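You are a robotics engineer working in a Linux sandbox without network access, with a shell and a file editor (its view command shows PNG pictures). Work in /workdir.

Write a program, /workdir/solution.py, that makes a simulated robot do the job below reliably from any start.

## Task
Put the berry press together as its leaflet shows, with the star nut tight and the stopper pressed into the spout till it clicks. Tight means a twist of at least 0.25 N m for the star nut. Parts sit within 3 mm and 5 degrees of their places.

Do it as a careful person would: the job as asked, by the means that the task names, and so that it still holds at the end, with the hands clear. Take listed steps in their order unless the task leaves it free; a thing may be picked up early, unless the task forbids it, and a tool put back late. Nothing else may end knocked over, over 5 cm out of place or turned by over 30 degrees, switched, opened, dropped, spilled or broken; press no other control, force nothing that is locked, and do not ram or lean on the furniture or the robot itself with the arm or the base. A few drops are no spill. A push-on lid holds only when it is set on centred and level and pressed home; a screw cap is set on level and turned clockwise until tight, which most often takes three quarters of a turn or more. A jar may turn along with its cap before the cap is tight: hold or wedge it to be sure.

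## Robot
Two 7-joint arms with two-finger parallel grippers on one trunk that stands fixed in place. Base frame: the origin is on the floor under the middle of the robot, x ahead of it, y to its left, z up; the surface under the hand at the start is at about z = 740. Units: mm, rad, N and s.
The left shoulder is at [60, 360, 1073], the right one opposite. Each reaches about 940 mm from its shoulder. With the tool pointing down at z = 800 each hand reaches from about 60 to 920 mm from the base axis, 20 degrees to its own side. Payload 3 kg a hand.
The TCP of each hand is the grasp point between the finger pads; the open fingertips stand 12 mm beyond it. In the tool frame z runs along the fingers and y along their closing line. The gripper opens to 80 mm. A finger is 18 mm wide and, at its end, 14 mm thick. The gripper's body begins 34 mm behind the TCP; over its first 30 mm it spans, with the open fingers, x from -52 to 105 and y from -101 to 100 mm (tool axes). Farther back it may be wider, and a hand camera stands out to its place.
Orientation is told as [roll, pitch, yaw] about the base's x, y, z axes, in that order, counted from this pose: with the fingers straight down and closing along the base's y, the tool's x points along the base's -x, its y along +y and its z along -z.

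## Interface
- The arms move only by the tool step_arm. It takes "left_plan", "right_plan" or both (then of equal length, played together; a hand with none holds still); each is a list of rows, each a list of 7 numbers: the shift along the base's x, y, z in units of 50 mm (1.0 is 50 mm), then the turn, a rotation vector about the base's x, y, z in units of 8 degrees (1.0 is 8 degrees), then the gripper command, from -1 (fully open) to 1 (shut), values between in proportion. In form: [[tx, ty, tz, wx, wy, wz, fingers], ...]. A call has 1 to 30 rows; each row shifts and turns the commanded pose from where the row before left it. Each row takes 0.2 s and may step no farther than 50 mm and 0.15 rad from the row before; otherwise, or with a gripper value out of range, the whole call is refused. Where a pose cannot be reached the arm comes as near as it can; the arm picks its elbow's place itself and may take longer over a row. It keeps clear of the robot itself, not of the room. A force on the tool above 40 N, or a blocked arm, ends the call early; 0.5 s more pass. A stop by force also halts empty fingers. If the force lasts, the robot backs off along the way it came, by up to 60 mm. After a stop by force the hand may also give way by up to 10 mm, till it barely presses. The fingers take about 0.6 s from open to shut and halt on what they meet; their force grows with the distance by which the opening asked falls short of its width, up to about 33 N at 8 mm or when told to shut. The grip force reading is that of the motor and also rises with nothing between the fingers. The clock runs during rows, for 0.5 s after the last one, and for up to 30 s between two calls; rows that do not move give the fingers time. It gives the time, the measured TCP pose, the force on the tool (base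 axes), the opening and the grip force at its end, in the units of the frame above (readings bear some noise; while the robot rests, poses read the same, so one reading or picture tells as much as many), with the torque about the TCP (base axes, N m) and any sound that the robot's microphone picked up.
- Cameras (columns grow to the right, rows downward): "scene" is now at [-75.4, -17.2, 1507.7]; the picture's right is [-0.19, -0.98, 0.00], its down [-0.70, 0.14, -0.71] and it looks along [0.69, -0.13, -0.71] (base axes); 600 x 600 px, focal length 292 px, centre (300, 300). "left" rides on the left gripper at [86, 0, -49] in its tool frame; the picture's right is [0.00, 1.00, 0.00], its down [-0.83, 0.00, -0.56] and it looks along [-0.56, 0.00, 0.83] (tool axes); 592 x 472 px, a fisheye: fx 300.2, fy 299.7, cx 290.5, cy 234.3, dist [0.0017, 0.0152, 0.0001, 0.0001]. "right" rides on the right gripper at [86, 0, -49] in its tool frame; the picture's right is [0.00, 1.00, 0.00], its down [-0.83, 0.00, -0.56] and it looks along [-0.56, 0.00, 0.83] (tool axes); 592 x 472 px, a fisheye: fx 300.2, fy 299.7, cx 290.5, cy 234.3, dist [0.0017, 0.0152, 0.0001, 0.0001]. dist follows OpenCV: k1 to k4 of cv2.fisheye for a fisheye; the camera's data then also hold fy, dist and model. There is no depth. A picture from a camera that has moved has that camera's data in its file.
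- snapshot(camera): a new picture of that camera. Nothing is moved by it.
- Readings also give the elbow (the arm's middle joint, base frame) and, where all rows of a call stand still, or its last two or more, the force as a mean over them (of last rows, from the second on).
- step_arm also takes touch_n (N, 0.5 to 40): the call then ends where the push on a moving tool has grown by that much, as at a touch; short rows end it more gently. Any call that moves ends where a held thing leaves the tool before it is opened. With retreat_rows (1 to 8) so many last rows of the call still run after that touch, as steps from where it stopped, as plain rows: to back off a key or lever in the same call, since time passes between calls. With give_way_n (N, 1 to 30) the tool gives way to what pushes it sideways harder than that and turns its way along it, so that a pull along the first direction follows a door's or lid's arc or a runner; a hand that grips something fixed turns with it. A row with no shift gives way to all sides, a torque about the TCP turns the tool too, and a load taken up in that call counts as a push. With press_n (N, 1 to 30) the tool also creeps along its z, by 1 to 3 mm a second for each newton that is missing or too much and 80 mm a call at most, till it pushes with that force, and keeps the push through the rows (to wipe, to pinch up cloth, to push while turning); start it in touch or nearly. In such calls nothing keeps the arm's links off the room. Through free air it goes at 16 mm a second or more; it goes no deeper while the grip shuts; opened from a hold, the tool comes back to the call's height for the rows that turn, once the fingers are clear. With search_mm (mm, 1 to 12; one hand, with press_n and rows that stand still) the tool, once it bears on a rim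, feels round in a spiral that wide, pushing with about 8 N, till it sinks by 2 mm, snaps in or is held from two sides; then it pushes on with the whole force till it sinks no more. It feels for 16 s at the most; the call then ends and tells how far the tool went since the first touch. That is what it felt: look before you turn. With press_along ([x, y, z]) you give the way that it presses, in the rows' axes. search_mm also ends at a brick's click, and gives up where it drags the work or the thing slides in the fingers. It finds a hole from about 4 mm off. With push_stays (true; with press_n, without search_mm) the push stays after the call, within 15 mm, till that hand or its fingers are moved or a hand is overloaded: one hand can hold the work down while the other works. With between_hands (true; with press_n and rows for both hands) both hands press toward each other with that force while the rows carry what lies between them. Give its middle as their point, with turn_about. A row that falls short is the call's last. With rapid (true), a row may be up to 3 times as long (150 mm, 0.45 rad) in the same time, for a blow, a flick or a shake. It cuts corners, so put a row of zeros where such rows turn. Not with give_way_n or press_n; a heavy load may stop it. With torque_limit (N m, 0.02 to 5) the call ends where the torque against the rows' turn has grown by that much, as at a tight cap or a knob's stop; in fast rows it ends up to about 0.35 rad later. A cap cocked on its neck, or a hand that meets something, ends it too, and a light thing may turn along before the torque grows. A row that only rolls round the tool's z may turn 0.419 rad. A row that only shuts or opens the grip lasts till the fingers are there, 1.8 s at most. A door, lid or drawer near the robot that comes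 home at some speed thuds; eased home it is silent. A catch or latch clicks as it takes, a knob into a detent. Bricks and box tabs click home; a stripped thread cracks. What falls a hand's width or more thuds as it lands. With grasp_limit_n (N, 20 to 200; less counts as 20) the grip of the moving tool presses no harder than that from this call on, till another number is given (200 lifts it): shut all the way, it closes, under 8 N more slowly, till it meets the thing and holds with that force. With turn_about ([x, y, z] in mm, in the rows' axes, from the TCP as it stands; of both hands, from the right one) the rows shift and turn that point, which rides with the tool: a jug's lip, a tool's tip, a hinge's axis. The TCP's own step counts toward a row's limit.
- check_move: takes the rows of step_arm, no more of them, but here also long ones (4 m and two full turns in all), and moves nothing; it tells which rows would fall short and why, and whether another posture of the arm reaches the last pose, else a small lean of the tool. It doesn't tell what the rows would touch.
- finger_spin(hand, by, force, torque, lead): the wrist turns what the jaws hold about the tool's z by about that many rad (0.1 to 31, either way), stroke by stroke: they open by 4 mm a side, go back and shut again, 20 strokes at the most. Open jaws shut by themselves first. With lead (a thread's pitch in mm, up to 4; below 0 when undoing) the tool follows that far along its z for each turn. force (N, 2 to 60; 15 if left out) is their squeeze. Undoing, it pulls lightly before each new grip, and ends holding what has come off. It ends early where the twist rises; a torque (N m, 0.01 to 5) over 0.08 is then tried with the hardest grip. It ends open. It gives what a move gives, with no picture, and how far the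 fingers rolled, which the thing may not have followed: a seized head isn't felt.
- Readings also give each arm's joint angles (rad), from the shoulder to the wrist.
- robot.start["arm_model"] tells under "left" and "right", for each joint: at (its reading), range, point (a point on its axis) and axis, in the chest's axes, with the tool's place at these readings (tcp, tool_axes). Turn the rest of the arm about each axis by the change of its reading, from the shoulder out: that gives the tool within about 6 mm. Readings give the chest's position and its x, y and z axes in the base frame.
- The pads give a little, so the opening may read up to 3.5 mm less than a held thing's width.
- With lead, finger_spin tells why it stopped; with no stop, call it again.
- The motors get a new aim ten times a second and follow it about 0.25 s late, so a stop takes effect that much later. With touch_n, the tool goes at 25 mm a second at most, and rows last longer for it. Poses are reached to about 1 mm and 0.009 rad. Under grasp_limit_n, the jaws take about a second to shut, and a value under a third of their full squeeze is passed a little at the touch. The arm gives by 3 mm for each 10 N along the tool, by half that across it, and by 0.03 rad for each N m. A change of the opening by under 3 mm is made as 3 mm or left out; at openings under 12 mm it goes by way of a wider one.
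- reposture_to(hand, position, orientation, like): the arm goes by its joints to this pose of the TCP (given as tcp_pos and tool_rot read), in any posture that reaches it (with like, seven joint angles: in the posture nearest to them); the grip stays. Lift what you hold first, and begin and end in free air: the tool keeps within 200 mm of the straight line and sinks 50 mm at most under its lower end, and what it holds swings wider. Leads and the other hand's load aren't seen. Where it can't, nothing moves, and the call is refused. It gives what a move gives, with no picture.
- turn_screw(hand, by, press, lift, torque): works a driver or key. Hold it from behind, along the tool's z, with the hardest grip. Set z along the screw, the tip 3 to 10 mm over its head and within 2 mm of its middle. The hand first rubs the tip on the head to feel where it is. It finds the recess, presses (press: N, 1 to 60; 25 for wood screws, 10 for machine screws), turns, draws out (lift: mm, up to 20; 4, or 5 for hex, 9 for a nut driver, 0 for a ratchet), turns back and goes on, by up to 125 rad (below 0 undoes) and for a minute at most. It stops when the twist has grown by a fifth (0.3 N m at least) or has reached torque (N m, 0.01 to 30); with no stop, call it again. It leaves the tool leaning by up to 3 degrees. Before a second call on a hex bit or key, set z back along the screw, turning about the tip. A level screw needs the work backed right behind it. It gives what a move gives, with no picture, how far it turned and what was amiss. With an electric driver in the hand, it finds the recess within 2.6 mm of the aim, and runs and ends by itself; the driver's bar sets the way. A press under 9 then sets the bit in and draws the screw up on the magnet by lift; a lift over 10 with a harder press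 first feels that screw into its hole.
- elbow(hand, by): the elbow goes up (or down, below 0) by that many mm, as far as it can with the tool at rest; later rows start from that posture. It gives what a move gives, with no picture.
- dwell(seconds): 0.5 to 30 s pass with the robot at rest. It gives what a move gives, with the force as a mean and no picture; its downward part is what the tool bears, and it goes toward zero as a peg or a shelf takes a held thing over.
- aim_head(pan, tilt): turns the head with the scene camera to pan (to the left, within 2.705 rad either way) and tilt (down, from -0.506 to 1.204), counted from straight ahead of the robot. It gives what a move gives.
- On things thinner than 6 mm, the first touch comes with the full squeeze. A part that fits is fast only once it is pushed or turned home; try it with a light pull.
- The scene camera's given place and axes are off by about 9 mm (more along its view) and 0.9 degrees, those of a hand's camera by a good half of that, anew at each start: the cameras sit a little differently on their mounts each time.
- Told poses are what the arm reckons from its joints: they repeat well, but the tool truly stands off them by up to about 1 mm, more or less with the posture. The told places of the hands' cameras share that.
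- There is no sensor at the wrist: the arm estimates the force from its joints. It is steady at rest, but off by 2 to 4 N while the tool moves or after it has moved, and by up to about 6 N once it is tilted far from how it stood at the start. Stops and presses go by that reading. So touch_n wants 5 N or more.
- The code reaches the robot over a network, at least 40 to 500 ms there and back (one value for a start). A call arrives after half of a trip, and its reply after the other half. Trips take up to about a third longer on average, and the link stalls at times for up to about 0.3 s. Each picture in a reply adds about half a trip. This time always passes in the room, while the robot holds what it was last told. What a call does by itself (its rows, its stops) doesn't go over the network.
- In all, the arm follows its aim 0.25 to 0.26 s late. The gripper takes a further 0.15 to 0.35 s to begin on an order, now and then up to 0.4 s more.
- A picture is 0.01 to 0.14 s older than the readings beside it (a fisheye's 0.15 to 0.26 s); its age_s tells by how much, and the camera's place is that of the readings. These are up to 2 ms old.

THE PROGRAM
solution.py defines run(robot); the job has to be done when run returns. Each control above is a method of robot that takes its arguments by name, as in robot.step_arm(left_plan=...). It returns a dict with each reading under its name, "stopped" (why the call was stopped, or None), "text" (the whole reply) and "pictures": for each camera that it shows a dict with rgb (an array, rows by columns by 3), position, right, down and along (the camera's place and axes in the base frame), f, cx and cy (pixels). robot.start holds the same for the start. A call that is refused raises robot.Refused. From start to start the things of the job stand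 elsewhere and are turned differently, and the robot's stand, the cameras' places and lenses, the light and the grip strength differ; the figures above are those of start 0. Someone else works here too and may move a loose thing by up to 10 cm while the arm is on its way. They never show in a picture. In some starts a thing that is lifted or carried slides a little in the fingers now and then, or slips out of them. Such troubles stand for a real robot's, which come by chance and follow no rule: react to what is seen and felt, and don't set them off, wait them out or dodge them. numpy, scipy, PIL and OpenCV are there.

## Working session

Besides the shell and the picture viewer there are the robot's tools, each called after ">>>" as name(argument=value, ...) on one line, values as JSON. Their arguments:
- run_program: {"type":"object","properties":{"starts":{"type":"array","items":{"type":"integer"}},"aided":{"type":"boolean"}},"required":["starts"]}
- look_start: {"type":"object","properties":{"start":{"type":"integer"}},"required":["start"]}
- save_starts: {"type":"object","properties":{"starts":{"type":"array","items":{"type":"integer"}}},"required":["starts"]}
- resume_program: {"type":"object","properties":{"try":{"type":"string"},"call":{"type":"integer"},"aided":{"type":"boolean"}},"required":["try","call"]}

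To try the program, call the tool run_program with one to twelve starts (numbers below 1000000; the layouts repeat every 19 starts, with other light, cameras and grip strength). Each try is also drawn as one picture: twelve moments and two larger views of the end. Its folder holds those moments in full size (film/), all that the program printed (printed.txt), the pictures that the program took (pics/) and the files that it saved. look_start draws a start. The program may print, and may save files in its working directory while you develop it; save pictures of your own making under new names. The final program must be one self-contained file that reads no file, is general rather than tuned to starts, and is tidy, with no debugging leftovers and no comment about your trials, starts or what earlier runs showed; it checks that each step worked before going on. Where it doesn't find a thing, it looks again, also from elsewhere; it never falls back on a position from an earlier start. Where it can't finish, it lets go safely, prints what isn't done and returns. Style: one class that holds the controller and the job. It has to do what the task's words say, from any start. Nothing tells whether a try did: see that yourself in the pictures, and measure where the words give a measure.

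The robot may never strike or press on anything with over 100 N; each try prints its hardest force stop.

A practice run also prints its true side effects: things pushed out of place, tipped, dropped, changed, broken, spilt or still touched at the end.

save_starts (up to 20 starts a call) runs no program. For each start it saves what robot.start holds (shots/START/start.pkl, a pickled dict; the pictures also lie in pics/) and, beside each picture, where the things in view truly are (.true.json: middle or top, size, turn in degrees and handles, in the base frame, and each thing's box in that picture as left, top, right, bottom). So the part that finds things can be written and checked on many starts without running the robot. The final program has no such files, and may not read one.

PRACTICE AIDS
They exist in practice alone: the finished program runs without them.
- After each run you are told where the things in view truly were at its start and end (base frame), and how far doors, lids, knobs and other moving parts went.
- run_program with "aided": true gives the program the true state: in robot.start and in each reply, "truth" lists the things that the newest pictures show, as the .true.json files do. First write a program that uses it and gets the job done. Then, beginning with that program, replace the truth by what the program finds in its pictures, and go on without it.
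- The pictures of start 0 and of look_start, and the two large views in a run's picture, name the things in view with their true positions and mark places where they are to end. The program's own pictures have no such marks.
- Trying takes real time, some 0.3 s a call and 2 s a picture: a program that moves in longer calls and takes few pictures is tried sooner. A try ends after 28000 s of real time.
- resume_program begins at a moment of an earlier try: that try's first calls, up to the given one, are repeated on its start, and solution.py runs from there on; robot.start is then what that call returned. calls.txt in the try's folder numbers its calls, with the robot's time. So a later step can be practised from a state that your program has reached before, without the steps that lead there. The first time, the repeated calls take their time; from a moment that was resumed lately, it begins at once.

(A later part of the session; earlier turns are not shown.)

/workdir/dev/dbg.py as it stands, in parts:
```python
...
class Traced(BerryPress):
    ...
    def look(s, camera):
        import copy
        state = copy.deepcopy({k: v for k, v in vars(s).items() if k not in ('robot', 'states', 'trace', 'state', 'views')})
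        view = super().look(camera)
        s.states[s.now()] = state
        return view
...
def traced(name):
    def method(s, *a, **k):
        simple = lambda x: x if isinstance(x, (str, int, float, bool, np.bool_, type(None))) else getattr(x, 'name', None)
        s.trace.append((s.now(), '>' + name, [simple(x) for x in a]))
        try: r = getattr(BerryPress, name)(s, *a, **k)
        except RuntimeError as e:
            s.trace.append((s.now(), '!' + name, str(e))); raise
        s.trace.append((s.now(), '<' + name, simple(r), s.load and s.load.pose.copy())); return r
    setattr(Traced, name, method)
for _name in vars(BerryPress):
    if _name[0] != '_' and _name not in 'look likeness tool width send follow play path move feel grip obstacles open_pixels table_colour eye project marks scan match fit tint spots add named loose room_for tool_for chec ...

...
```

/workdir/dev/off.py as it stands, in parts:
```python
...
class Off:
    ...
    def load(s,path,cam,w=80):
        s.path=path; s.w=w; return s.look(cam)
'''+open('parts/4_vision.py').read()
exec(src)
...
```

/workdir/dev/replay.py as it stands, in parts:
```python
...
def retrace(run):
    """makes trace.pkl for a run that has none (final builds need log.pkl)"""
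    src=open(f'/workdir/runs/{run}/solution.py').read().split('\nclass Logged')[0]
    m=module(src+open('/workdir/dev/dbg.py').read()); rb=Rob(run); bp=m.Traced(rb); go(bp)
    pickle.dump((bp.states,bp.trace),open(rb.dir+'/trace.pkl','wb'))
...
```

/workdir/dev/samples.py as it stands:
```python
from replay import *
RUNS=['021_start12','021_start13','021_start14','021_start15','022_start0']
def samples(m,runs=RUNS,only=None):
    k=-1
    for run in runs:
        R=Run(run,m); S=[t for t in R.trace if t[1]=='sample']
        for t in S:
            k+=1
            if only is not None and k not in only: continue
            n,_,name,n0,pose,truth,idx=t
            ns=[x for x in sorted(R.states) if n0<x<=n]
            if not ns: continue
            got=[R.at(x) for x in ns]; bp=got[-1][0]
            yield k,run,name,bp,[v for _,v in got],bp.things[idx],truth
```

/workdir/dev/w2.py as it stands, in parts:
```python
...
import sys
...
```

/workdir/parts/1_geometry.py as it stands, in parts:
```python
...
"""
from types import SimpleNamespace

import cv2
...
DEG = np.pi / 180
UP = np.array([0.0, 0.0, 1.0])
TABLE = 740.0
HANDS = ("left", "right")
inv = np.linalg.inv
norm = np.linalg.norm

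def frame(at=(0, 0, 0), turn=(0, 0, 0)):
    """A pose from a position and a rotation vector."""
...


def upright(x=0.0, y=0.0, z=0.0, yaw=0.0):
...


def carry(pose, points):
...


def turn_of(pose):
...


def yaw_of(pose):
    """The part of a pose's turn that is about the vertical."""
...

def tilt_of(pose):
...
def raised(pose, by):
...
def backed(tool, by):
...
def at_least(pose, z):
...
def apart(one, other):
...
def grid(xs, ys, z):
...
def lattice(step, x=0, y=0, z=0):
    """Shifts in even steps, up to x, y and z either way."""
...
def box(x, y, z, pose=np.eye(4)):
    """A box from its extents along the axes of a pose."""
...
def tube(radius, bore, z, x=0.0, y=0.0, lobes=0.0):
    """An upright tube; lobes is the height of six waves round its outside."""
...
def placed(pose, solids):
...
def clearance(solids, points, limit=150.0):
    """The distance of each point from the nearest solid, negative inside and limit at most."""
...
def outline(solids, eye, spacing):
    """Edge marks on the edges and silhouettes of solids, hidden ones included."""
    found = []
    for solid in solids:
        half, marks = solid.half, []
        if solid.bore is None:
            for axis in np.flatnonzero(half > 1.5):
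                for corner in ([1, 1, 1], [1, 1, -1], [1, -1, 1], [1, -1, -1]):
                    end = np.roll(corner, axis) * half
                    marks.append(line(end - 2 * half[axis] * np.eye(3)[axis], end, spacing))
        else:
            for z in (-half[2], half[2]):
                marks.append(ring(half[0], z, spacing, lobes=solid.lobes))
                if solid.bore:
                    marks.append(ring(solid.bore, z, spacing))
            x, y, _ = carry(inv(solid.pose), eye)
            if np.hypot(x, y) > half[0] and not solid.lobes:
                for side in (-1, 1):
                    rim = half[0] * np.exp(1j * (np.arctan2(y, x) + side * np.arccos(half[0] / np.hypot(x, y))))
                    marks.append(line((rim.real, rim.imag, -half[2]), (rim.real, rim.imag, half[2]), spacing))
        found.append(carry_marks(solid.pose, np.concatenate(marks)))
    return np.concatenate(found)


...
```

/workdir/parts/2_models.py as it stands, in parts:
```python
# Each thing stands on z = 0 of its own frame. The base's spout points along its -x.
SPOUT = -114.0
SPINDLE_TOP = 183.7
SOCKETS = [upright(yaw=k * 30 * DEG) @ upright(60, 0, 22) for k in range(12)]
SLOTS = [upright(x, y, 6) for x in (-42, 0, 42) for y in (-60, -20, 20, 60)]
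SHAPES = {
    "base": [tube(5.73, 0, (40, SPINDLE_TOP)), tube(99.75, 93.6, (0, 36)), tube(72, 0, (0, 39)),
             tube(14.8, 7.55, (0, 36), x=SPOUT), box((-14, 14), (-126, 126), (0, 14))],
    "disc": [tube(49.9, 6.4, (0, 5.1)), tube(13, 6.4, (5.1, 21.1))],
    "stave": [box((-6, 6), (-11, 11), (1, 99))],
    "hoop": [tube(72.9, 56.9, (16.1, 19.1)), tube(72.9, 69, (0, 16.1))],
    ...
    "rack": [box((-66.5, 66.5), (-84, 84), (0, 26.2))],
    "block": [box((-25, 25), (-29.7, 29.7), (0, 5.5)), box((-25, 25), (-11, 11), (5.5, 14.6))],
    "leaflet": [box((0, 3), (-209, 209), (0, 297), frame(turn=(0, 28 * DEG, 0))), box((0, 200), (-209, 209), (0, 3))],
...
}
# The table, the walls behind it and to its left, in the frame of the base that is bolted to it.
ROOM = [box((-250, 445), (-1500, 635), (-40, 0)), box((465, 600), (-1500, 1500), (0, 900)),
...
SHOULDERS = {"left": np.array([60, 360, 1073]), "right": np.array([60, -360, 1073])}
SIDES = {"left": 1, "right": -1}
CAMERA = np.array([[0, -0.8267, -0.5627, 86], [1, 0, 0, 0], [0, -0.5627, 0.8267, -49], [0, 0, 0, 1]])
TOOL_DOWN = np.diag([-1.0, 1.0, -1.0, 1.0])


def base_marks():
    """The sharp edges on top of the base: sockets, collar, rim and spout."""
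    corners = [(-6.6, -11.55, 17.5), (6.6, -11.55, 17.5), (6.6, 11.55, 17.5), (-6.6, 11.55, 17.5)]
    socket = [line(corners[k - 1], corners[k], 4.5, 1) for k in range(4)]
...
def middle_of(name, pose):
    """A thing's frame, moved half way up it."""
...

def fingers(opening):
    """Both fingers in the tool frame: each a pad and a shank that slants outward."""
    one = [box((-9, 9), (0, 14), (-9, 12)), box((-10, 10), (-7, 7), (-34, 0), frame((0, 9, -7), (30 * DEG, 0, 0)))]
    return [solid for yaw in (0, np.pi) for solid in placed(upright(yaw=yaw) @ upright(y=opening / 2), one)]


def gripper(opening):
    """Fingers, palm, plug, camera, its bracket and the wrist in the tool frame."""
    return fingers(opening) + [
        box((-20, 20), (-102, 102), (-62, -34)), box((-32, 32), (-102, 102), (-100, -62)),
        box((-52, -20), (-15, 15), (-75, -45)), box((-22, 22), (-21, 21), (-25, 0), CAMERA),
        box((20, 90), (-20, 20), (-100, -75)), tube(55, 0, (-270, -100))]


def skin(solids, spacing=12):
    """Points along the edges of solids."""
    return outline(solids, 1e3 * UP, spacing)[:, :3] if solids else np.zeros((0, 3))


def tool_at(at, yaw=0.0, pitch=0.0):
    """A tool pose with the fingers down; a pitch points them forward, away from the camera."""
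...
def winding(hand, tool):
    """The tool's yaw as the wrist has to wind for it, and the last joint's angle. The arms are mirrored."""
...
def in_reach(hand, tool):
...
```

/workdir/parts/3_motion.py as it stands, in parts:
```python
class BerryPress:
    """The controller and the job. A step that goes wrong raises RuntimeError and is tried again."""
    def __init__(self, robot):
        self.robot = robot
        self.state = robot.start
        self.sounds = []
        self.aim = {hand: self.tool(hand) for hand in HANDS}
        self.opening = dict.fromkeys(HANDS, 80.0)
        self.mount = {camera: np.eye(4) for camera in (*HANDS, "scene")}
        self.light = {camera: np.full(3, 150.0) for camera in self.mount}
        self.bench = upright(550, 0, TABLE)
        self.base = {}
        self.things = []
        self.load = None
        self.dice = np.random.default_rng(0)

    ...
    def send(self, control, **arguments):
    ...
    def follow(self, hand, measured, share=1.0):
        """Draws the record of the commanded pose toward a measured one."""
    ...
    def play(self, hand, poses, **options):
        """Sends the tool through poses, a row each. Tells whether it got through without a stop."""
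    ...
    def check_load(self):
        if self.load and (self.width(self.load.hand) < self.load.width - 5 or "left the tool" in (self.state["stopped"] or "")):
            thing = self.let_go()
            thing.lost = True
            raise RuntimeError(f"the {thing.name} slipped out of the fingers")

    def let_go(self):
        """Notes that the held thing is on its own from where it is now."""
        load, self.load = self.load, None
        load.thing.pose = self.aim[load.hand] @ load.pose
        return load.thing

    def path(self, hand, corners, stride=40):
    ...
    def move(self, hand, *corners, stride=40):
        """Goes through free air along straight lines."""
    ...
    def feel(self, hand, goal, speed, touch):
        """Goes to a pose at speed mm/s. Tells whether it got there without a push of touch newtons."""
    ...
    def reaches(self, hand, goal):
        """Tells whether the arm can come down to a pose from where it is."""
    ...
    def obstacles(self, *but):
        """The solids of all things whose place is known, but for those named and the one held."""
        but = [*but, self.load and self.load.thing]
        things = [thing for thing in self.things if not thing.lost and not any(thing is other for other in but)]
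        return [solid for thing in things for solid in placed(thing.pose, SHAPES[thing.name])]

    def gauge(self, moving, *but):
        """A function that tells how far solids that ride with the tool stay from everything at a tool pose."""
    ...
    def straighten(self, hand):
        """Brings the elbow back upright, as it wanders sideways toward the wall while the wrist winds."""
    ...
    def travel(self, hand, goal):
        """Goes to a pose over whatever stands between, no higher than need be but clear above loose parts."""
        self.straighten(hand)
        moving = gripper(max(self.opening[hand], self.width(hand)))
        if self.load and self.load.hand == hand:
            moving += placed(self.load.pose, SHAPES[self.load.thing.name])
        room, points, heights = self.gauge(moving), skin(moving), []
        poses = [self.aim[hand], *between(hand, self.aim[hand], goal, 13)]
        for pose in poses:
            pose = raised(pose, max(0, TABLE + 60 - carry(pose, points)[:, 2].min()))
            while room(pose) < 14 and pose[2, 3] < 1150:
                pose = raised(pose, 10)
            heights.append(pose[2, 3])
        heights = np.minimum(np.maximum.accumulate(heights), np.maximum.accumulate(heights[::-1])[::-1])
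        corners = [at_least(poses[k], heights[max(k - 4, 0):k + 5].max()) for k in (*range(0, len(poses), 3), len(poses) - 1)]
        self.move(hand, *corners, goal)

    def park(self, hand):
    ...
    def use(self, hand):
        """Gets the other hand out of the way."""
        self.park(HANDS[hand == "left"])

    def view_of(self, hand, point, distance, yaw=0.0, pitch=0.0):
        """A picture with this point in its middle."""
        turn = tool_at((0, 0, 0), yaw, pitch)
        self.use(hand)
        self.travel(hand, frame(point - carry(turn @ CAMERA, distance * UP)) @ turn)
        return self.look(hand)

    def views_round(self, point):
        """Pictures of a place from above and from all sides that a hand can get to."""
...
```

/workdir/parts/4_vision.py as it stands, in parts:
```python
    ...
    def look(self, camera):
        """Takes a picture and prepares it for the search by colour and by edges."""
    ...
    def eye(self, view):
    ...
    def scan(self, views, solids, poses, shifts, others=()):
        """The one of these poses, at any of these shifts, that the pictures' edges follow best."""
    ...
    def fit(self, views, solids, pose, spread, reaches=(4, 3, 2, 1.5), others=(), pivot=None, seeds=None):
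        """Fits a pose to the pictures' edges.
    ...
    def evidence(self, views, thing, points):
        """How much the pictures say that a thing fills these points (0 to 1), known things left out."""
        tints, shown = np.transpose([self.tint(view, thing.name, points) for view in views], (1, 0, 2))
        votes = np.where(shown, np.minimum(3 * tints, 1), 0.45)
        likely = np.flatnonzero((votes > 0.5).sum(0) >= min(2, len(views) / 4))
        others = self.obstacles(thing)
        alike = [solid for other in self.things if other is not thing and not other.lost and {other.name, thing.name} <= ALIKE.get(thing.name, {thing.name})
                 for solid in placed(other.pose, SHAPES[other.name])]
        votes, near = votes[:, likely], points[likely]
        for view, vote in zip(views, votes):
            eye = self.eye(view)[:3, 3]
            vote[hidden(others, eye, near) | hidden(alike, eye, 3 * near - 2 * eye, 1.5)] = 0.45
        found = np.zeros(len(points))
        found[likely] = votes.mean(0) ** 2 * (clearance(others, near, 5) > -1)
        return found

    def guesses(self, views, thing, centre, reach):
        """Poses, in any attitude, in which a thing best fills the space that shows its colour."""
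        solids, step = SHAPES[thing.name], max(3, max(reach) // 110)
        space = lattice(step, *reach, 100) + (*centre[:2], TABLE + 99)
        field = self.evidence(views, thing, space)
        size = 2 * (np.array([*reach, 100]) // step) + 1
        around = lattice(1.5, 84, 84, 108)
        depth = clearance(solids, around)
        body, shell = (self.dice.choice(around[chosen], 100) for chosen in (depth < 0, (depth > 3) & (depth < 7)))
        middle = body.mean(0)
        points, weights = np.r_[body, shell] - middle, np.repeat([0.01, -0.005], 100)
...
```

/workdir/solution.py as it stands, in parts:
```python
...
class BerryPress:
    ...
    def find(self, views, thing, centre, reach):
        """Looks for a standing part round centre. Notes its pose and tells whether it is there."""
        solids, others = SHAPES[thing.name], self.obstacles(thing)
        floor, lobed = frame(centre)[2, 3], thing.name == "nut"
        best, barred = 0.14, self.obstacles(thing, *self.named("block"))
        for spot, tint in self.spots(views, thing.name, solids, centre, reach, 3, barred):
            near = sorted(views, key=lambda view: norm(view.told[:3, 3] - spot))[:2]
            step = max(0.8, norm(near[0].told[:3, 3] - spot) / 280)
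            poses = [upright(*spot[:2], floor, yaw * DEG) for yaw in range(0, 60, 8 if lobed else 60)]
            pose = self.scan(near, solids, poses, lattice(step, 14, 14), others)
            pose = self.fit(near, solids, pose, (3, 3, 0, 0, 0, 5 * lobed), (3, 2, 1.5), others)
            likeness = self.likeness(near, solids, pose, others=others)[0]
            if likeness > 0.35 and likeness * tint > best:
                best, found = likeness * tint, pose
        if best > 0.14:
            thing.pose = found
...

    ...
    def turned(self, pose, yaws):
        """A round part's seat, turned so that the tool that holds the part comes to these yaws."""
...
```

View /workdir/view/a.png

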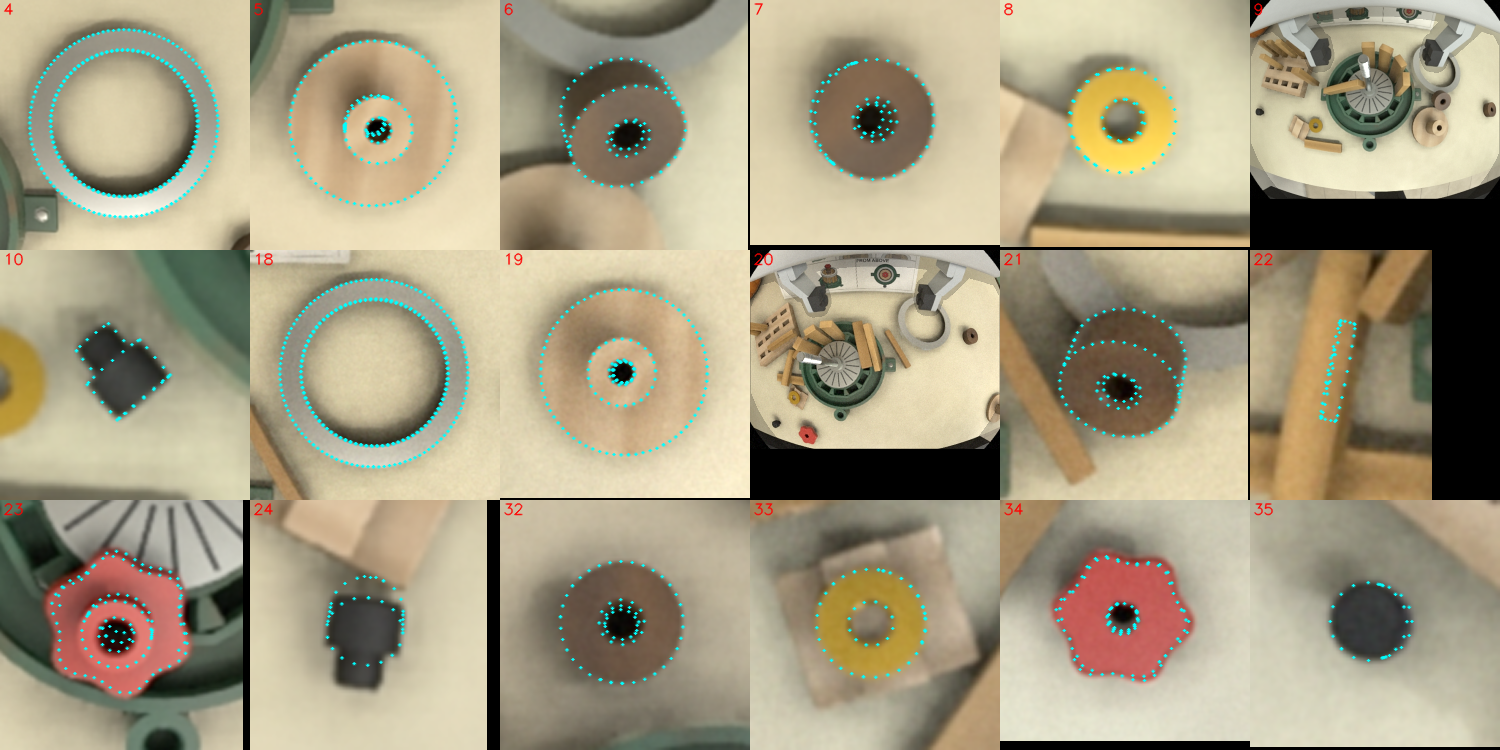

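View /workdir/view/b.png

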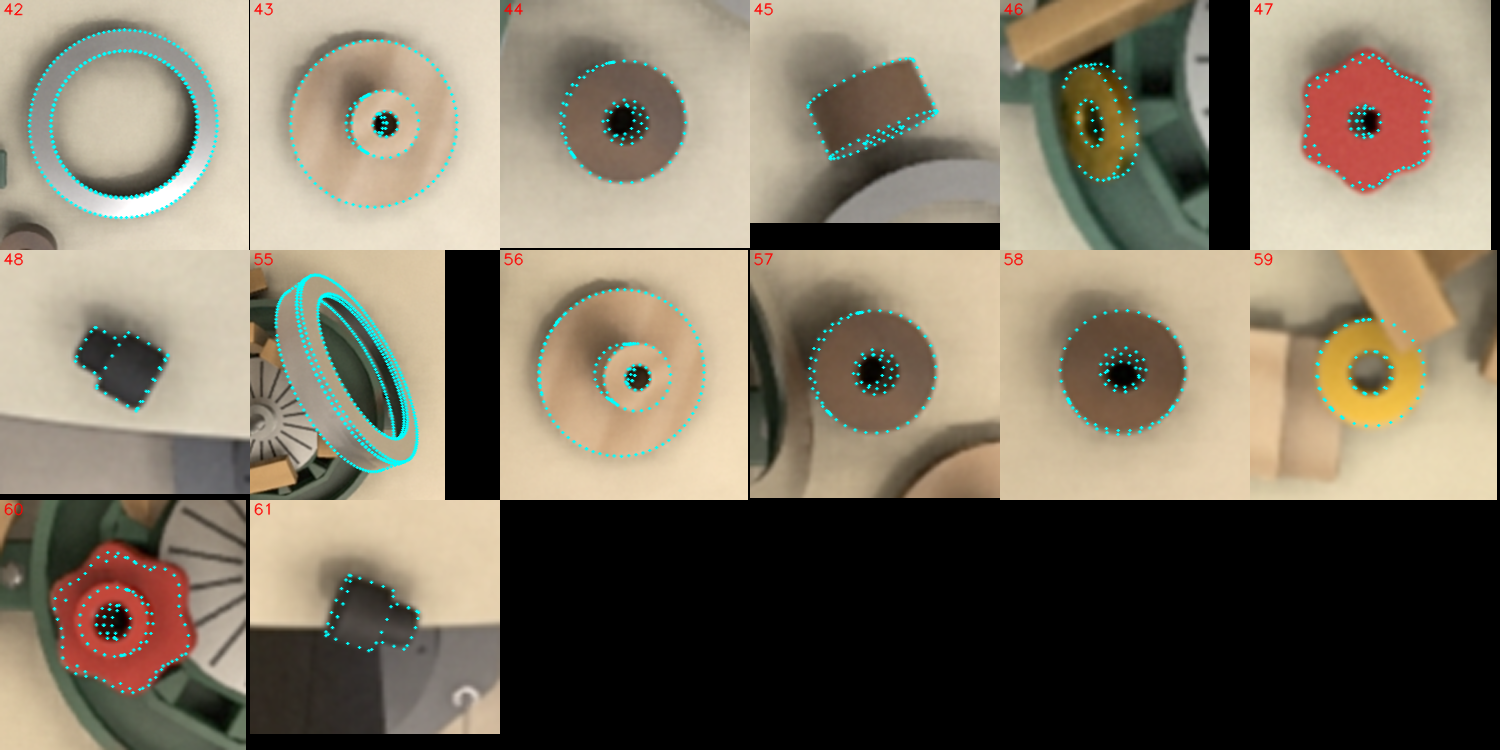

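```bash
cd /workdir; mkdir -p bak/v1 && cp parts/* bak/v1/; python3 - <<'E'
p='parts/1_geometry.py'; s=open(p).read()
s=s.replace("from types import SimpleNamespace\n","from functools import cache\nfrom types import SimpleNamespace\n")
open(p,'w').write(s)

p='parts/2_models.py'; s=open(p).read()
a=s.index('ALIKE = '); b=s.index('# The table, the walls')
s=s[:a]+'''LOOKALIKES = {"disc": ["hoop"], "hoop": ["disc"], "plunger": ["rack", "block"]}
REVERSIBLE = ("stave", "spacer", "washer")
# The point held, the TCP's distance behind it, the width there, and the tool's pitches for fitting, best first.
LEANING = (0, 10, 20, -10, -20, -30, -40)
GRIPS = {
    "disc": ((0, 0, 13), 9, 26, LEANING), "stave": ((-1, 0, 93), 9, 22, (0,)),
    "hoop": ((0, -65, 20), 3.5, 16, (-50, *LEANING)), "plunger": ((0, 0, 43), 9, 34, LEANING),
    "spacer": ((0, 0, 11), 9, 46, LEANING), "washer": ((0, 0, 2.6), 7, 36, LEANING),
    "nut": ((0, 0, 18.7), 3.3, 52, (0,)), "stopper": ((0, 0, 18.4), 6.6, 22, (20, -70)),
}
STEEPEST = 53 * DEG
'''+s[b:]
s=s.replace('''SOCKETS = [upright(yaw=k * 30 * DEG) @ upright(60, 0, 22) for k in range(12)]
''','''SOCKETS = [upright(yaw=k * 30 * DEG) @ upright(60, 0, 22) for k in range(12)]
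SEATS = {
    "base": [upright()], "disc": [upright(z=40)], "stave": SOCKETS, "hoop": [upright(z=106)],
    "plunger": [upright(z=61)], "spacer": [upright(z=113), upright(z=135)], "washer": [upright(z=157)],
    "nut": [upright(z=162)], "stopper": [upright(SPOUT, 0, 25)],
}
''')
s=s.replace('''# Each thing stands on z = 0 of its own frame. The base's spout points along its -x.''','''# Each thing stands on z = 0 of its own frame. Seats are in the frame of the base, whose spout points along -x.''')
s=s.replace('''def fingers(opening):''','''def reverse(name, pose):
    """The same pose of a reversible part, told from its other end."""
    middle = middle_of(name, np.eye(4))
    return pose @ middle @ frame(turn=(np.pi, 0, 0)) @ inv(middle)


def all_round(pose, step=15):
    return [pose @ upright(yaw=yaw * DEG) for yaw in range(0, 360, step)]


@cache
def grips(name):
    """Ways to hold a part, in its frame. A direct one serves to fit it; any other, to stand it up."""
    point, back, width, pitches = GRIPS[name]
    stave, found = name == "stave", []
    for yaw in range(0, 360, 90 if stave else 15):
        for pitch in range(-180, 180, 10):
            for down in (0, 15, 30, 43) if stave else (0,):
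                pose = upright(yaw=yaw * DEG) @ backed(tool_at(point - down * UP, 0, pitch * DEG), back)
                thin = stave and yaw % 180 > 0
                direct = pitch in pitches and not (thin or down)
                lean = max(0, -50 - pitch, pitch - (50 if stave else 20))
                found.append(SimpleNamespace(pose=pose, width=12 if thin else width, direct=direct,
                                             cost=abs(pitch - pitches[0]) * 0.7 if direct else 2 * lean + down / 3))
    return found


def fingers(opening):''')
a=s.index('def gripper(opening)'); b=s.index('def skin(')
s=s[:a]+'''def gripper(opening):
    return fingers(opening) + HAND


'''+s[b:]
s=s.replace('''TOOL_DOWN = np.diag([-1.0, 1.0, -1.0, 1.0])
''','''TOOL_DOWN = np.diag([-1.0, 1.0, -1.0, 1.0])
# Palm, plug, camera, its bracket and the wrist in the tool frame.
HAND = [box((-20, 20), (-102, 102), (-62, -34)), box((-32, 32), (-102, 102), (-100, -62)),
        box((-52, -20), (-15, 15), (-75, -45)), box((-22, 22), (-21, 21), (-25, 0), CAMERA),
        box((20, 90), (-20, 20), (-100, -75)), tube(55, 0, (-270, -100))]
''')
open(p,'w').write(s)

p='parts/3_motion.py'; s=open(p).read()
s=s.replace('''        self.load = None
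        self.dice''','''        self.hand = "left"
        self.load = None
        self.doubt = 0
        self.dice''')
s=s.replace('''        if self.load and (self.width(self.load.hand) < self.load.width - 5 or "left the tool" in (self.state["stopped"] or "")):
            thing = self.let_go()
            thing.lost = True
            raise RuntimeError(f"the {thing.name} slipped out of the fingers")

    def let_go(self):
        """Notes that the held thing is on its own from where it is now."""
        load, self.load = self.load, None
        load.thing.pose = self.aim[load.hand] @ load.pose
        return load.thing
''','''        if self.load and (self.width(self.hand) < self.load.width - 6 or "left the tool" in str(self.state["stopped"])):
            raise RuntimeError(f"the {self.let_go().name} slipped out of the fingers")

    def let_go(self):
        """Notes that the held thing is on its own, and has to be seen before its place counts as known."""
        load, self.load = self.load, None
        load.thing.pose, load.thing.lost = self.aim[self.hand] @ load.pose, True
        return load.thing
''')
s=s.replace('''        return [solid for thing in things for solid in placed(thing.pose, SHAPES[thing.name])]
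''','''        return [solid for thing in things for solid in self.solids(thing)]

    def solids(self, thing):
        return placed(thing.pose if thing.seat is None else self.bench @ thing.seat, SHAPES[thing.name])

    def moving(self, hand):
        """The solids that ride with a tool."""
        held = placed(self.load.pose, SHAPES[self.load.thing.name]) if self.load and hand == self.hand else []
        return gripper(max(self.opening[hand], self.width(hand))) + held
''')
s=s.replace('''        moving = gripper(max(self.opening[hand], self.width(hand)))
        if self.load and self.load.hand == hand:
            moving += placed(self.load.pose, SHAPES[self.load.thing.name])
        room, points, heights = self.gauge(moving), skin(moving), []
''','''        room, points, heights = self.gauge(self.moving(hand)), skin(self.moving(hand)), []
''')
s=s.replace('''        """Gets the other hand out of the way."""
        self.park(HANDS[hand == "left"])
''','''        """Gets the other hand out of the way, and takes the base to stand where this one has seen it."""
        self.park(HANDS[hand == "left"])
        self.hand, self.bench = hand, self.base.get(hand, self.bench)

    def whim(self):
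        """Chance that varies the choices, the more so the more tries have failed."""
        return self.doubt * self.dice.normal()
''')
s=s.replace('''        turn = tool_at((0, 0, 0), yaw, pitch)
        self.use(hand)''','''        turn = tool_at((0, 0, 0), yaw + self.whim() * DEG, pitch)
        self.use(hand)''')
open(p,'w').write(s)

p='parts/4_vision.py'; s=open(p).read()
a=s.index('        others = self.obstacles(thing)\n        alike'); b=s.index('        votes, near = votes')
s=s[:a]+'''        others, names = self.obstacles(thing), (thing.name, "leaflet", "pumpkin", *LOOKALIKES.get(thing.name, ()))
        alike = self.obstacles(thing, *(other for other in self.things if other.name not in names))
'''+s[b:]
s=s.replace("max(3, max(reach) // 110)","max(3, max(reach) // 90)")
a=s.index('        found = []\n        for k in sorted(best')
s=s[:a]+'''        found = []
        for k in sorted(best, key=lambda k: -scores[k]):
            pose = frame(places[k], turns[k].as_rotvec()) @ frame(-middle)
            known = [other for other, _ in found]
            known += [reverse(thing.name, other) for other in known if thing.name in REVERSIBLE]
            if scores[k] > 0.1 and all(apart(pose, other) > 15 or pose[:3, 2] @ other[:3, 2] < 0.87 for other in known):
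                found.append((pose, scores[k]))
        return found[:12]
'''
open(p,'w').write(s)
E
cat > parts/5_survey.py <<'E'

    def find_standing(self, views, thing, centre, reach):
        """Looks for a round part that stands at the centre's height. Notes its pose if it is there."""
        solids, others = SHAPES[thing.name], self.obstacles(thing)
        best, barred = 0.14, self.obstacles(thing, *self.named("block"))
        for spot, tint in self.spots(views, thing.name, solids, centre, reach, 3, barred):
            near = sorted(views, key=lambda view: norm(view.told[:3, 3] - spot))[:2]
            pose, likeness = self.refine(near, thing, frame(spot), max(0.8, norm(near[0].told[:3, 3] - spot) / 280))
            if likeness > 0.35 and likeness * tint > best:
                best, thing.pose, thing.lost = likeness * tint, pose, False

    def refine(self, views, thing, pose, step):
        """Seeks a part within 14 mm of a pose, in steps so long. Returns its pose and the likeness there."""
        solids, others = SHAPES[thing.name], self.obstacles(thing)
        poses = all_round(pose, 8)[:8] if thing.name == "nut" else [pose]
        spread = (3, 3, 1, 1.5, 1.5) if tilt_of(pose) > 0.001 else (3, 3, 0, 0, 0)
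        pose = self.scan(views, solids, poses, lattice(step, 14, 14), others)
        pivot = frame(middle_of(thing.name, pose)[:3, 3])
        pose = self.fit(views, solids, pose, (*spread, 3 * (thing.name in ("nut", "stave"))), (3, 2, 1.5), others, pivot)
        return pose, self.likeness(views, solids, pose, others=others)[0]

    def find_tumbled(self, views, thing, centre):
        """Looks for a part that may lie or lean anyhow. Notes its pose if it is there."""
        name, solids, others, best = thing.name, SHAPES[thing.name], self.obstacles(thing), 0.0
        for pose, tint in self.guesses(views, thing, centre, (170, 170)):
            poses = all_round(pose, 12)[:{"stave": 15, "nut": 5}.get(name, 1)]
            pose = self.scan(views, solids, poses, lattice(1.5, 3, 3, 6), others)
            spread = (3, 3, 3, 6, 6, 8 * (len(poses) > 1))
            pose = self.fit(views, solids, pose, spread, (4, 3, 3, 2, 1.5), others, middle_of(name, pose))
            likeness = self.likeness(views, solids, pose, others=others)[0]
            if likeness > 0.37 and likeness * tint ** 0.5 > best and carry(pose, skin(solids, 4))[:, 2].min() > TABLE - 3:
                best, thing.pose, thing.lost = likeness * tint ** 0.5, pose, False
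        if name in REVERSIBLE and thing.pose[2, 2] < 0:
            thing.pose = reverse(name, thing.pose)
        for floor in (TABLE, TABLE + BLOCK_TOP * (name == "washer")):
            if tilt_of(thing.pose) < 4 * DEG and abs(thing.pose[2, 3] - floor) < 2.5:
                thing.pose = upright(*middle_of(name, thing.pose)[:2, 3], floor, yaw_of(thing.pose))

    # ------------------------------------------------------------------ getting to know the table

    def add(self, name, pose, lost=False, slot=None):
        self.things.append(SimpleNamespace(name=name, pose=pose, lost=lost, slot=slot, seat=None))
        return self.things[-1]

    def named(self, name):
        return [thing for thing in self.things if thing.name == name]

    def loose(self):
        return [thing for thing in self.things if thing.name in GRIPS and thing.seat is None]

    def free_seats(self, name):
        return [seat for seat in SEATS[name] if not any(thing.seat is seat for thing in self.things)]

    def spot_base(self, view, reach):
        spots = self.spots([view], "base", [tube(99, 0, (0, 36))], self.bench[:3, 3], reach, 1)
        if not spots or spots[0][1] < 0.25:
            raise RuntimeError("the base of the press is not in sight")
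        return spots[0][0]

    def see_base(self, view):
        """The pose of the empty base as one picture shows it."""
        spot = self.spot_base(view, (190, 190))
        poses = [upright(*spot, yaw * DEG) for yaw in range(-12, 13, 3)]
        pose = self.scan([view], SHAPES["base"], poses, lattice(2, 12, 12))
        return self.fit([view], SHAPES["base"], pose, (10, 10, 10, 1, 1, 3))

    def table_views(self, hand):
        """Two pictures that cover this hand's half of the table."""
        return [self.view_of(hand, carry(self.bench, (x, 270 * SIDES[hand], 0)), 434, pitch=-15 * DEG) for x in (-45, 195)]

    def whole_table(self, z=0.0):
        return carry(self.bench, (95, 0, z)), (345, 630)

    def calibrate(self, hand, views):
        """Fits the base's pose and the camera's mount to pictures of the base from several sides."""
        self.bench = frame(self.spot_base(views[0], (190, 190)))
        middle = self.bench[:3, 3] + 40 * UP
        views = views + [self.view_of(hand, middle, 290, SIDES[hand] * yaw * DEG) for yaw in (55, -120, 0)]
        self.travel(hand, tool_at(middle + (-95, 0, 95)))
        views.append(self.look(hand))
        seeds = [self.see_base(view) for view in views]
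        start = upright(*seeds[-1][:2, 3], TABLE, yaw_of(seeds[-1]))
        pose = self.fit(views, SHAPES["base"], start, (30, 30, 0, 0, 0, 5), (2, 5, 4, 3, 2, 1.5, 1.5), seeds=seeds)
        if np.median([self.likeness([view], SHAPES["base"], pose) for view in views]) < 0.55:
            raise RuntimeError("the pictures of the base do not agree")
        self.base[hand] = self.bench = self.named("base")[0].pose = pose

    def survey(self):
        """Finds the base, calibrates both hands on it and finds everything else on the table."""
        for hand in HANDS:
            self.move(hand, at_least(self.aim[hand], 1080))
            self.park(hand)
        if self.doubt:
            self.send("aim_head", pan=self.dice.uniform(-0.4, 0.4), tilt=0.8)
        self.things, self.base, views = [], {}, []
        self.bench = frame(self.spot_base(self.look("scene"), (400, 500)))
        base = self.add("base", self.bench)
        for hand in HANDS:
            views += self.table_views(hand)
            self.calibrate(hand, views[-2:])
        self.find_furniture(views)
        for name in ("hoop", "disc", "plunger", "nut", "spacer", "spacer", "washer", "stopper"):
            self.find_standing(views, self.add(name, self.bench, lost=True), *self.whole_table(BLOCK_TOP * (name == "washer")))
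        self.see_block(views)
        base.seat = SEATS["base"][0]

    def find_furniture(self, views):
        """Finds the leaflet, the pumpkin and the rack with its staves."""
        poses = [self.bench @ upright(225, 0, 0, yaw * DEG) for yaw in range(-10, 11, 2)]
        leaflet = self.scan(views, SHAPES["leaflet"], poses, lattice(3, 45, 135), self.obstacles())
        self.add("leaflet", self.fit(views, SHAPES["leaflet"], leaflet, (5, 5, 0, 0, 0, 2)))
        for spot, _ in self.spots(views, "pumpkin", SHAPES["pumpkin"], *self.whole_table(), 1, self.obstacles()):
            self.add("pumpkin", frame(spot))
        for spot, _ in self.spots(views, "stave", [tube(80, 0, (0, 70))], *self.whole_table(), 1, self.obstacles()):
            self.add("rack", frame(spot))
            for slot in SLOTS:
                self.add("stave", frame(spot) @ slot, slot=slot)
            if self.find_rack(views, 90, 42):
                return
        raise RuntimeError("the rack of staves is not in sight")

    def find_rack(self, views, turn, reach):
        """Seeks the rack up to turn degrees and reach mm from its last pose."""
        rack = self.named("rack")[0]
        near = sorted(views, key=lambda view: apart(view.told, rack.pose))[:2]
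        tops = [box((-6, 6), (-11, 11), (99, 100), thing.slot) for thing in self.things if thing.slot is not None]
        poses = [rack.pose @ upright(yaw=yaw * DEG) for yaw in range(-turn, turn, 4)]
        return self.see_rack(near, self.scan(near, SHAPES["rack"] + tops, poses, lattice(3, reach, reach)))

    def see_rack(self, views, pose):
        """Refines the pose of the rack and the staves in it. Tells whether they are there."""
        rack, staves = self.named("rack")[0], [thing for thing in self.things if thing.slot is not None]
        solids = SHAPES["rack"] + [solid for stave in staves for solid in placed(stave.slot, SHAPES["stave"])]
        others = self.obstacles(rack, *staves)
        pose = self.scan(views, solids, [pose], lattice(1, 4, 4), others)
        pose = self.fit(views, solids, pose, (3, 3, 0, 0, 0, 3), (3, 2, 1.5), others)
        if self.likeness(views, solids, pose, others=others)[0] < 0.3:
            return False
        rack.pose = pose
        for stave in staves:
            stave.pose = pose @ stave.slot
        return True

    def see_block(self, views):
        """Finds how the block under the washer is turned."""
        washer = self.named("washer")[0]
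        if not washer.lost and abs(washer.pose[2, 3] - TABLE - BLOCK_TOP) < 0.01:
            self.things = [thing for thing in self.things if thing.name != "block"]
            poses = all_round(upright(*washer.pose[:2, 3], TABLE), 4)[:45]
            self.add("block", self.scan(views, SHAPES["block"], poses, lattice(1, 2, 2), self.obstacles()))

    def look_over(self, place):
        """Checks the loose things round a place, and looks there for those that have got away."""
        views, rack = self.views_round(place), self.named("rack")[0]
        if len(views) < 2:
            return
        if norm((rack.pose[:3, 3] - place)[:2]) < 220 and not self.see_rack(views, rack.pose):
            self.find_rack(views, 32, 105)
        for thing in self.loose():
            if not thing.lost and norm((thing.pose[:3, 3] - place)[:2]) < 150:
                pose, likeness = self.refine(views, thing, thing.pose, 2)
                if likeness < 0.3 or apart(pose, thing.pose) > 5:
                    thing.lost, thing.slot = True, None
        for thing in self.loose():
            if thing.lost:
                self.find_tumbled(views, thing, place)
                if thing.name == "washer":
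                    self.see_block(views)
                for seat in self.free_seats(thing.name) if not thing.lost else ():
                    if thing.name not in ("nut", "stopper") and is_at(thing.name, thing.pose, self.bench @ seat):
                        thing.seat = seat

    def search_table(self, thing):
        """Looks for a part wherever its colour shows, and after repeated failure all over the table."""
        views = [view for hand in HANDS for view in self.table_views(hand)]
        places = [pose[:3, 3] for pose, _ in self.guesses(views, thing, *self.whole_table())]
        if self.doubt > 2:
            places += list(carry(self.bench, grid((-110, 170), (-450, -150, 150, 450), 0).reshape(-1, 3)))
        while places and thing.lost:
            self.look_over(places[0])
            places = [place for place in places if norm((place - places[0])[:2]) > 100]
E
cat > parts/6_handling.py <<'E'

    # ------------------------------------------------------------------ picking up and putting down

    def hand_room(self, opening, width, thing):
        """A gauge for a hand that shuts on a thing, which lets the fingers come 3 mm nearer than the rest."""
        wide, shut, body = self.gauge(fingers(opening)), self.gauge(fingers(width), thing), self.gauge(HAND)
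        return lambda tool: min(wide(tool) + 3, shut(tool) + 3, body(tool))

    def weigh_grip(self, hand, tool, room):
        """Lifts a grip clear of what the thing lies on. Returns its cost and pose, or None if it has no room."""
        lift = 0
        while (gap := room(raised(tool, lift))) < 4.2:
            lift += max(0.5, 4.2 - gap)
            if lift > 6:
                return None
        tool = raised(tool, lift)
        gaps = [room(raised(backed(tool, back), up)) for back, up in ((8, 0), (20, 0), (40, 0), (40, 40), (40, 80))]
        if min(gaps) < 4.2:
            return None
        cost = norm(tool[:3, 3] - SHOULDERS[hand]) / 30 + 3 * abs(winding(hand, tool)[1]) + tilt_of(tool @ TOOL_DOWN) * 10
        return cost + 3 * lift - 2 * min(*gaps, 18) + 5 * self.whim(), tool

    def plan_grip(self, thing, mouths):
        """The best way to take a thing, or None. If it can be, it is one that serves for one of these mouths."""
        poses = [thing.pose] + [reverse(thing.name, thing.pose)] * (thing.name in REVERSIBLE)
        rooms = cache(lambda width, spare: self.hand_room(width + spare, width, thing))
        for direct in (True, False):
            plans = []
            for hand, pose, grip in product(HANDS, poses, grips(thing.name)):
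                tool = pose @ grip.pose
                if tilt_of(tool @ TOOL_DOWN) > STEEPEST or not in_reach(hand, tool):
                    continue
                if direct != (grip.direct and any(in_reach(hand, self.bench @ mouth @ grip.pose) for mouth in mouths)):
                    continue
                for spare in (18, 10, 4.5):
                    if found := self.weigh_grip(hand, tool, rooms(grip.width, spare)):
                        plans.append(SimpleNamespace(cost=found[0] + grip.cost - spare, hand=hand, tool=found[1], thing=thing,
                                                     pose=pose, width=grip.width, spare=spare, direct=direct))
                        break
            for plan in sorted(plans, key=lambda plan: plan.cost)[:16]:
                if self.reaches(plan.hand, plan.tool):
                    return plan
        return None

    def approach(self, plan):
        """Hovers over a thing and looks at it. Tells whether it lies near enough to where it was planned for."""
        hand, thing = plan.hand, plan.thing
        self.straighten(hand)
        self.opening[hand] = plan.width + plan.spare
        self.travel(hand, backed(plan.tool, 40))
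        view, thing.pose = self.look(hand), plan.pose
        if thing.slot is None:
            pose, likeness = self.refine([view], thing, thing.pose, 0.8)
            thing.lost = likeness < 0.3
            if not thing.lost:
                thing.pose = pose
        else:
            thing.lost = not self.see_rack([view], self.named("rack")[0].pose)
        if thing.lost:
            raise RuntimeError(f"the {thing.name} is not where it was")
        if thing.name == "nut":
            plan.tool = frame((thing.pose - plan.pose)[:3, 3]) @ plan.tool
        else:
            plan.tool = thing.pose @ inv(plan.pose) @ plan.tool
        return apart(thing.pose, plan.pose) < 5

    def grasp(self, plan):
        """Comes down on a thing, shuts the fingers and notes how it lies in them."""
        hand, thing, tool = plan.hand, plan.thing, plan.tool
        self.move(hand, backed(tool, 24), stride=10)
        free = self.feel(hand, tool, 12, 8) or apart(self.aim[hand], tool) < 2
        if free:
            self.grip(hand, 0)
        if not free or abs(self.width(hand) + 0.8 - plan.width) > 2.5 + plan.width / 15:
            thing.lost, thing.slot = True, None
            self.grip(hand, plan.width + plan.spare)
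            self.move(hand, backed(tool, 40), stride=10)
            raise RuntimeError(f"the fingers missed the {thing.name}")
        view, thing.slot = self.look(hand), None
        self.load = SimpleNamespace(thing=thing, pose=inv(tool) @ thing.pose, width=self.width(hand))
        if tilt_of(thing.pose) > 0.001:
            self.see_load(view)
        else:
            pose = view.tool @ self.load.pose
            pose = upright(*pose[:2, 3], thing.pose[2, 3], yaw_of(pose))
            spread = (1, 1, 0, 0, 0, 2 * (thing.name in ("nut", "stave")))
            self.load.pose = inv(view.tool) @ self.fit([view], SHAPES[thing.name], pose, spread, others=self.obstacles())

    def see_load(self, view):
        """Measures how the held thing lies in the fingers, as it may have slid or swung."""
        solids, others = SHAPES[self.load.thing.name], self.obstacles()
        before = view.tool @ self.load.pose
        swung = [view.tool @ frame(turn=(0, angle * DEG, 0)) @ self.load.pose for angle in np.arange(-12, 13, 1.5)]
        slid = self.scan([view], solids, swung, lattice(0.8, 5, 0, 10) @ view.tool[:3, :3].T, others)
        poses = [self.fit([view], solids, pose, (2, 0.7, give, 1.5, 3, 0), (4, 3, 2, 1.5, 1.5), others, view.tool)
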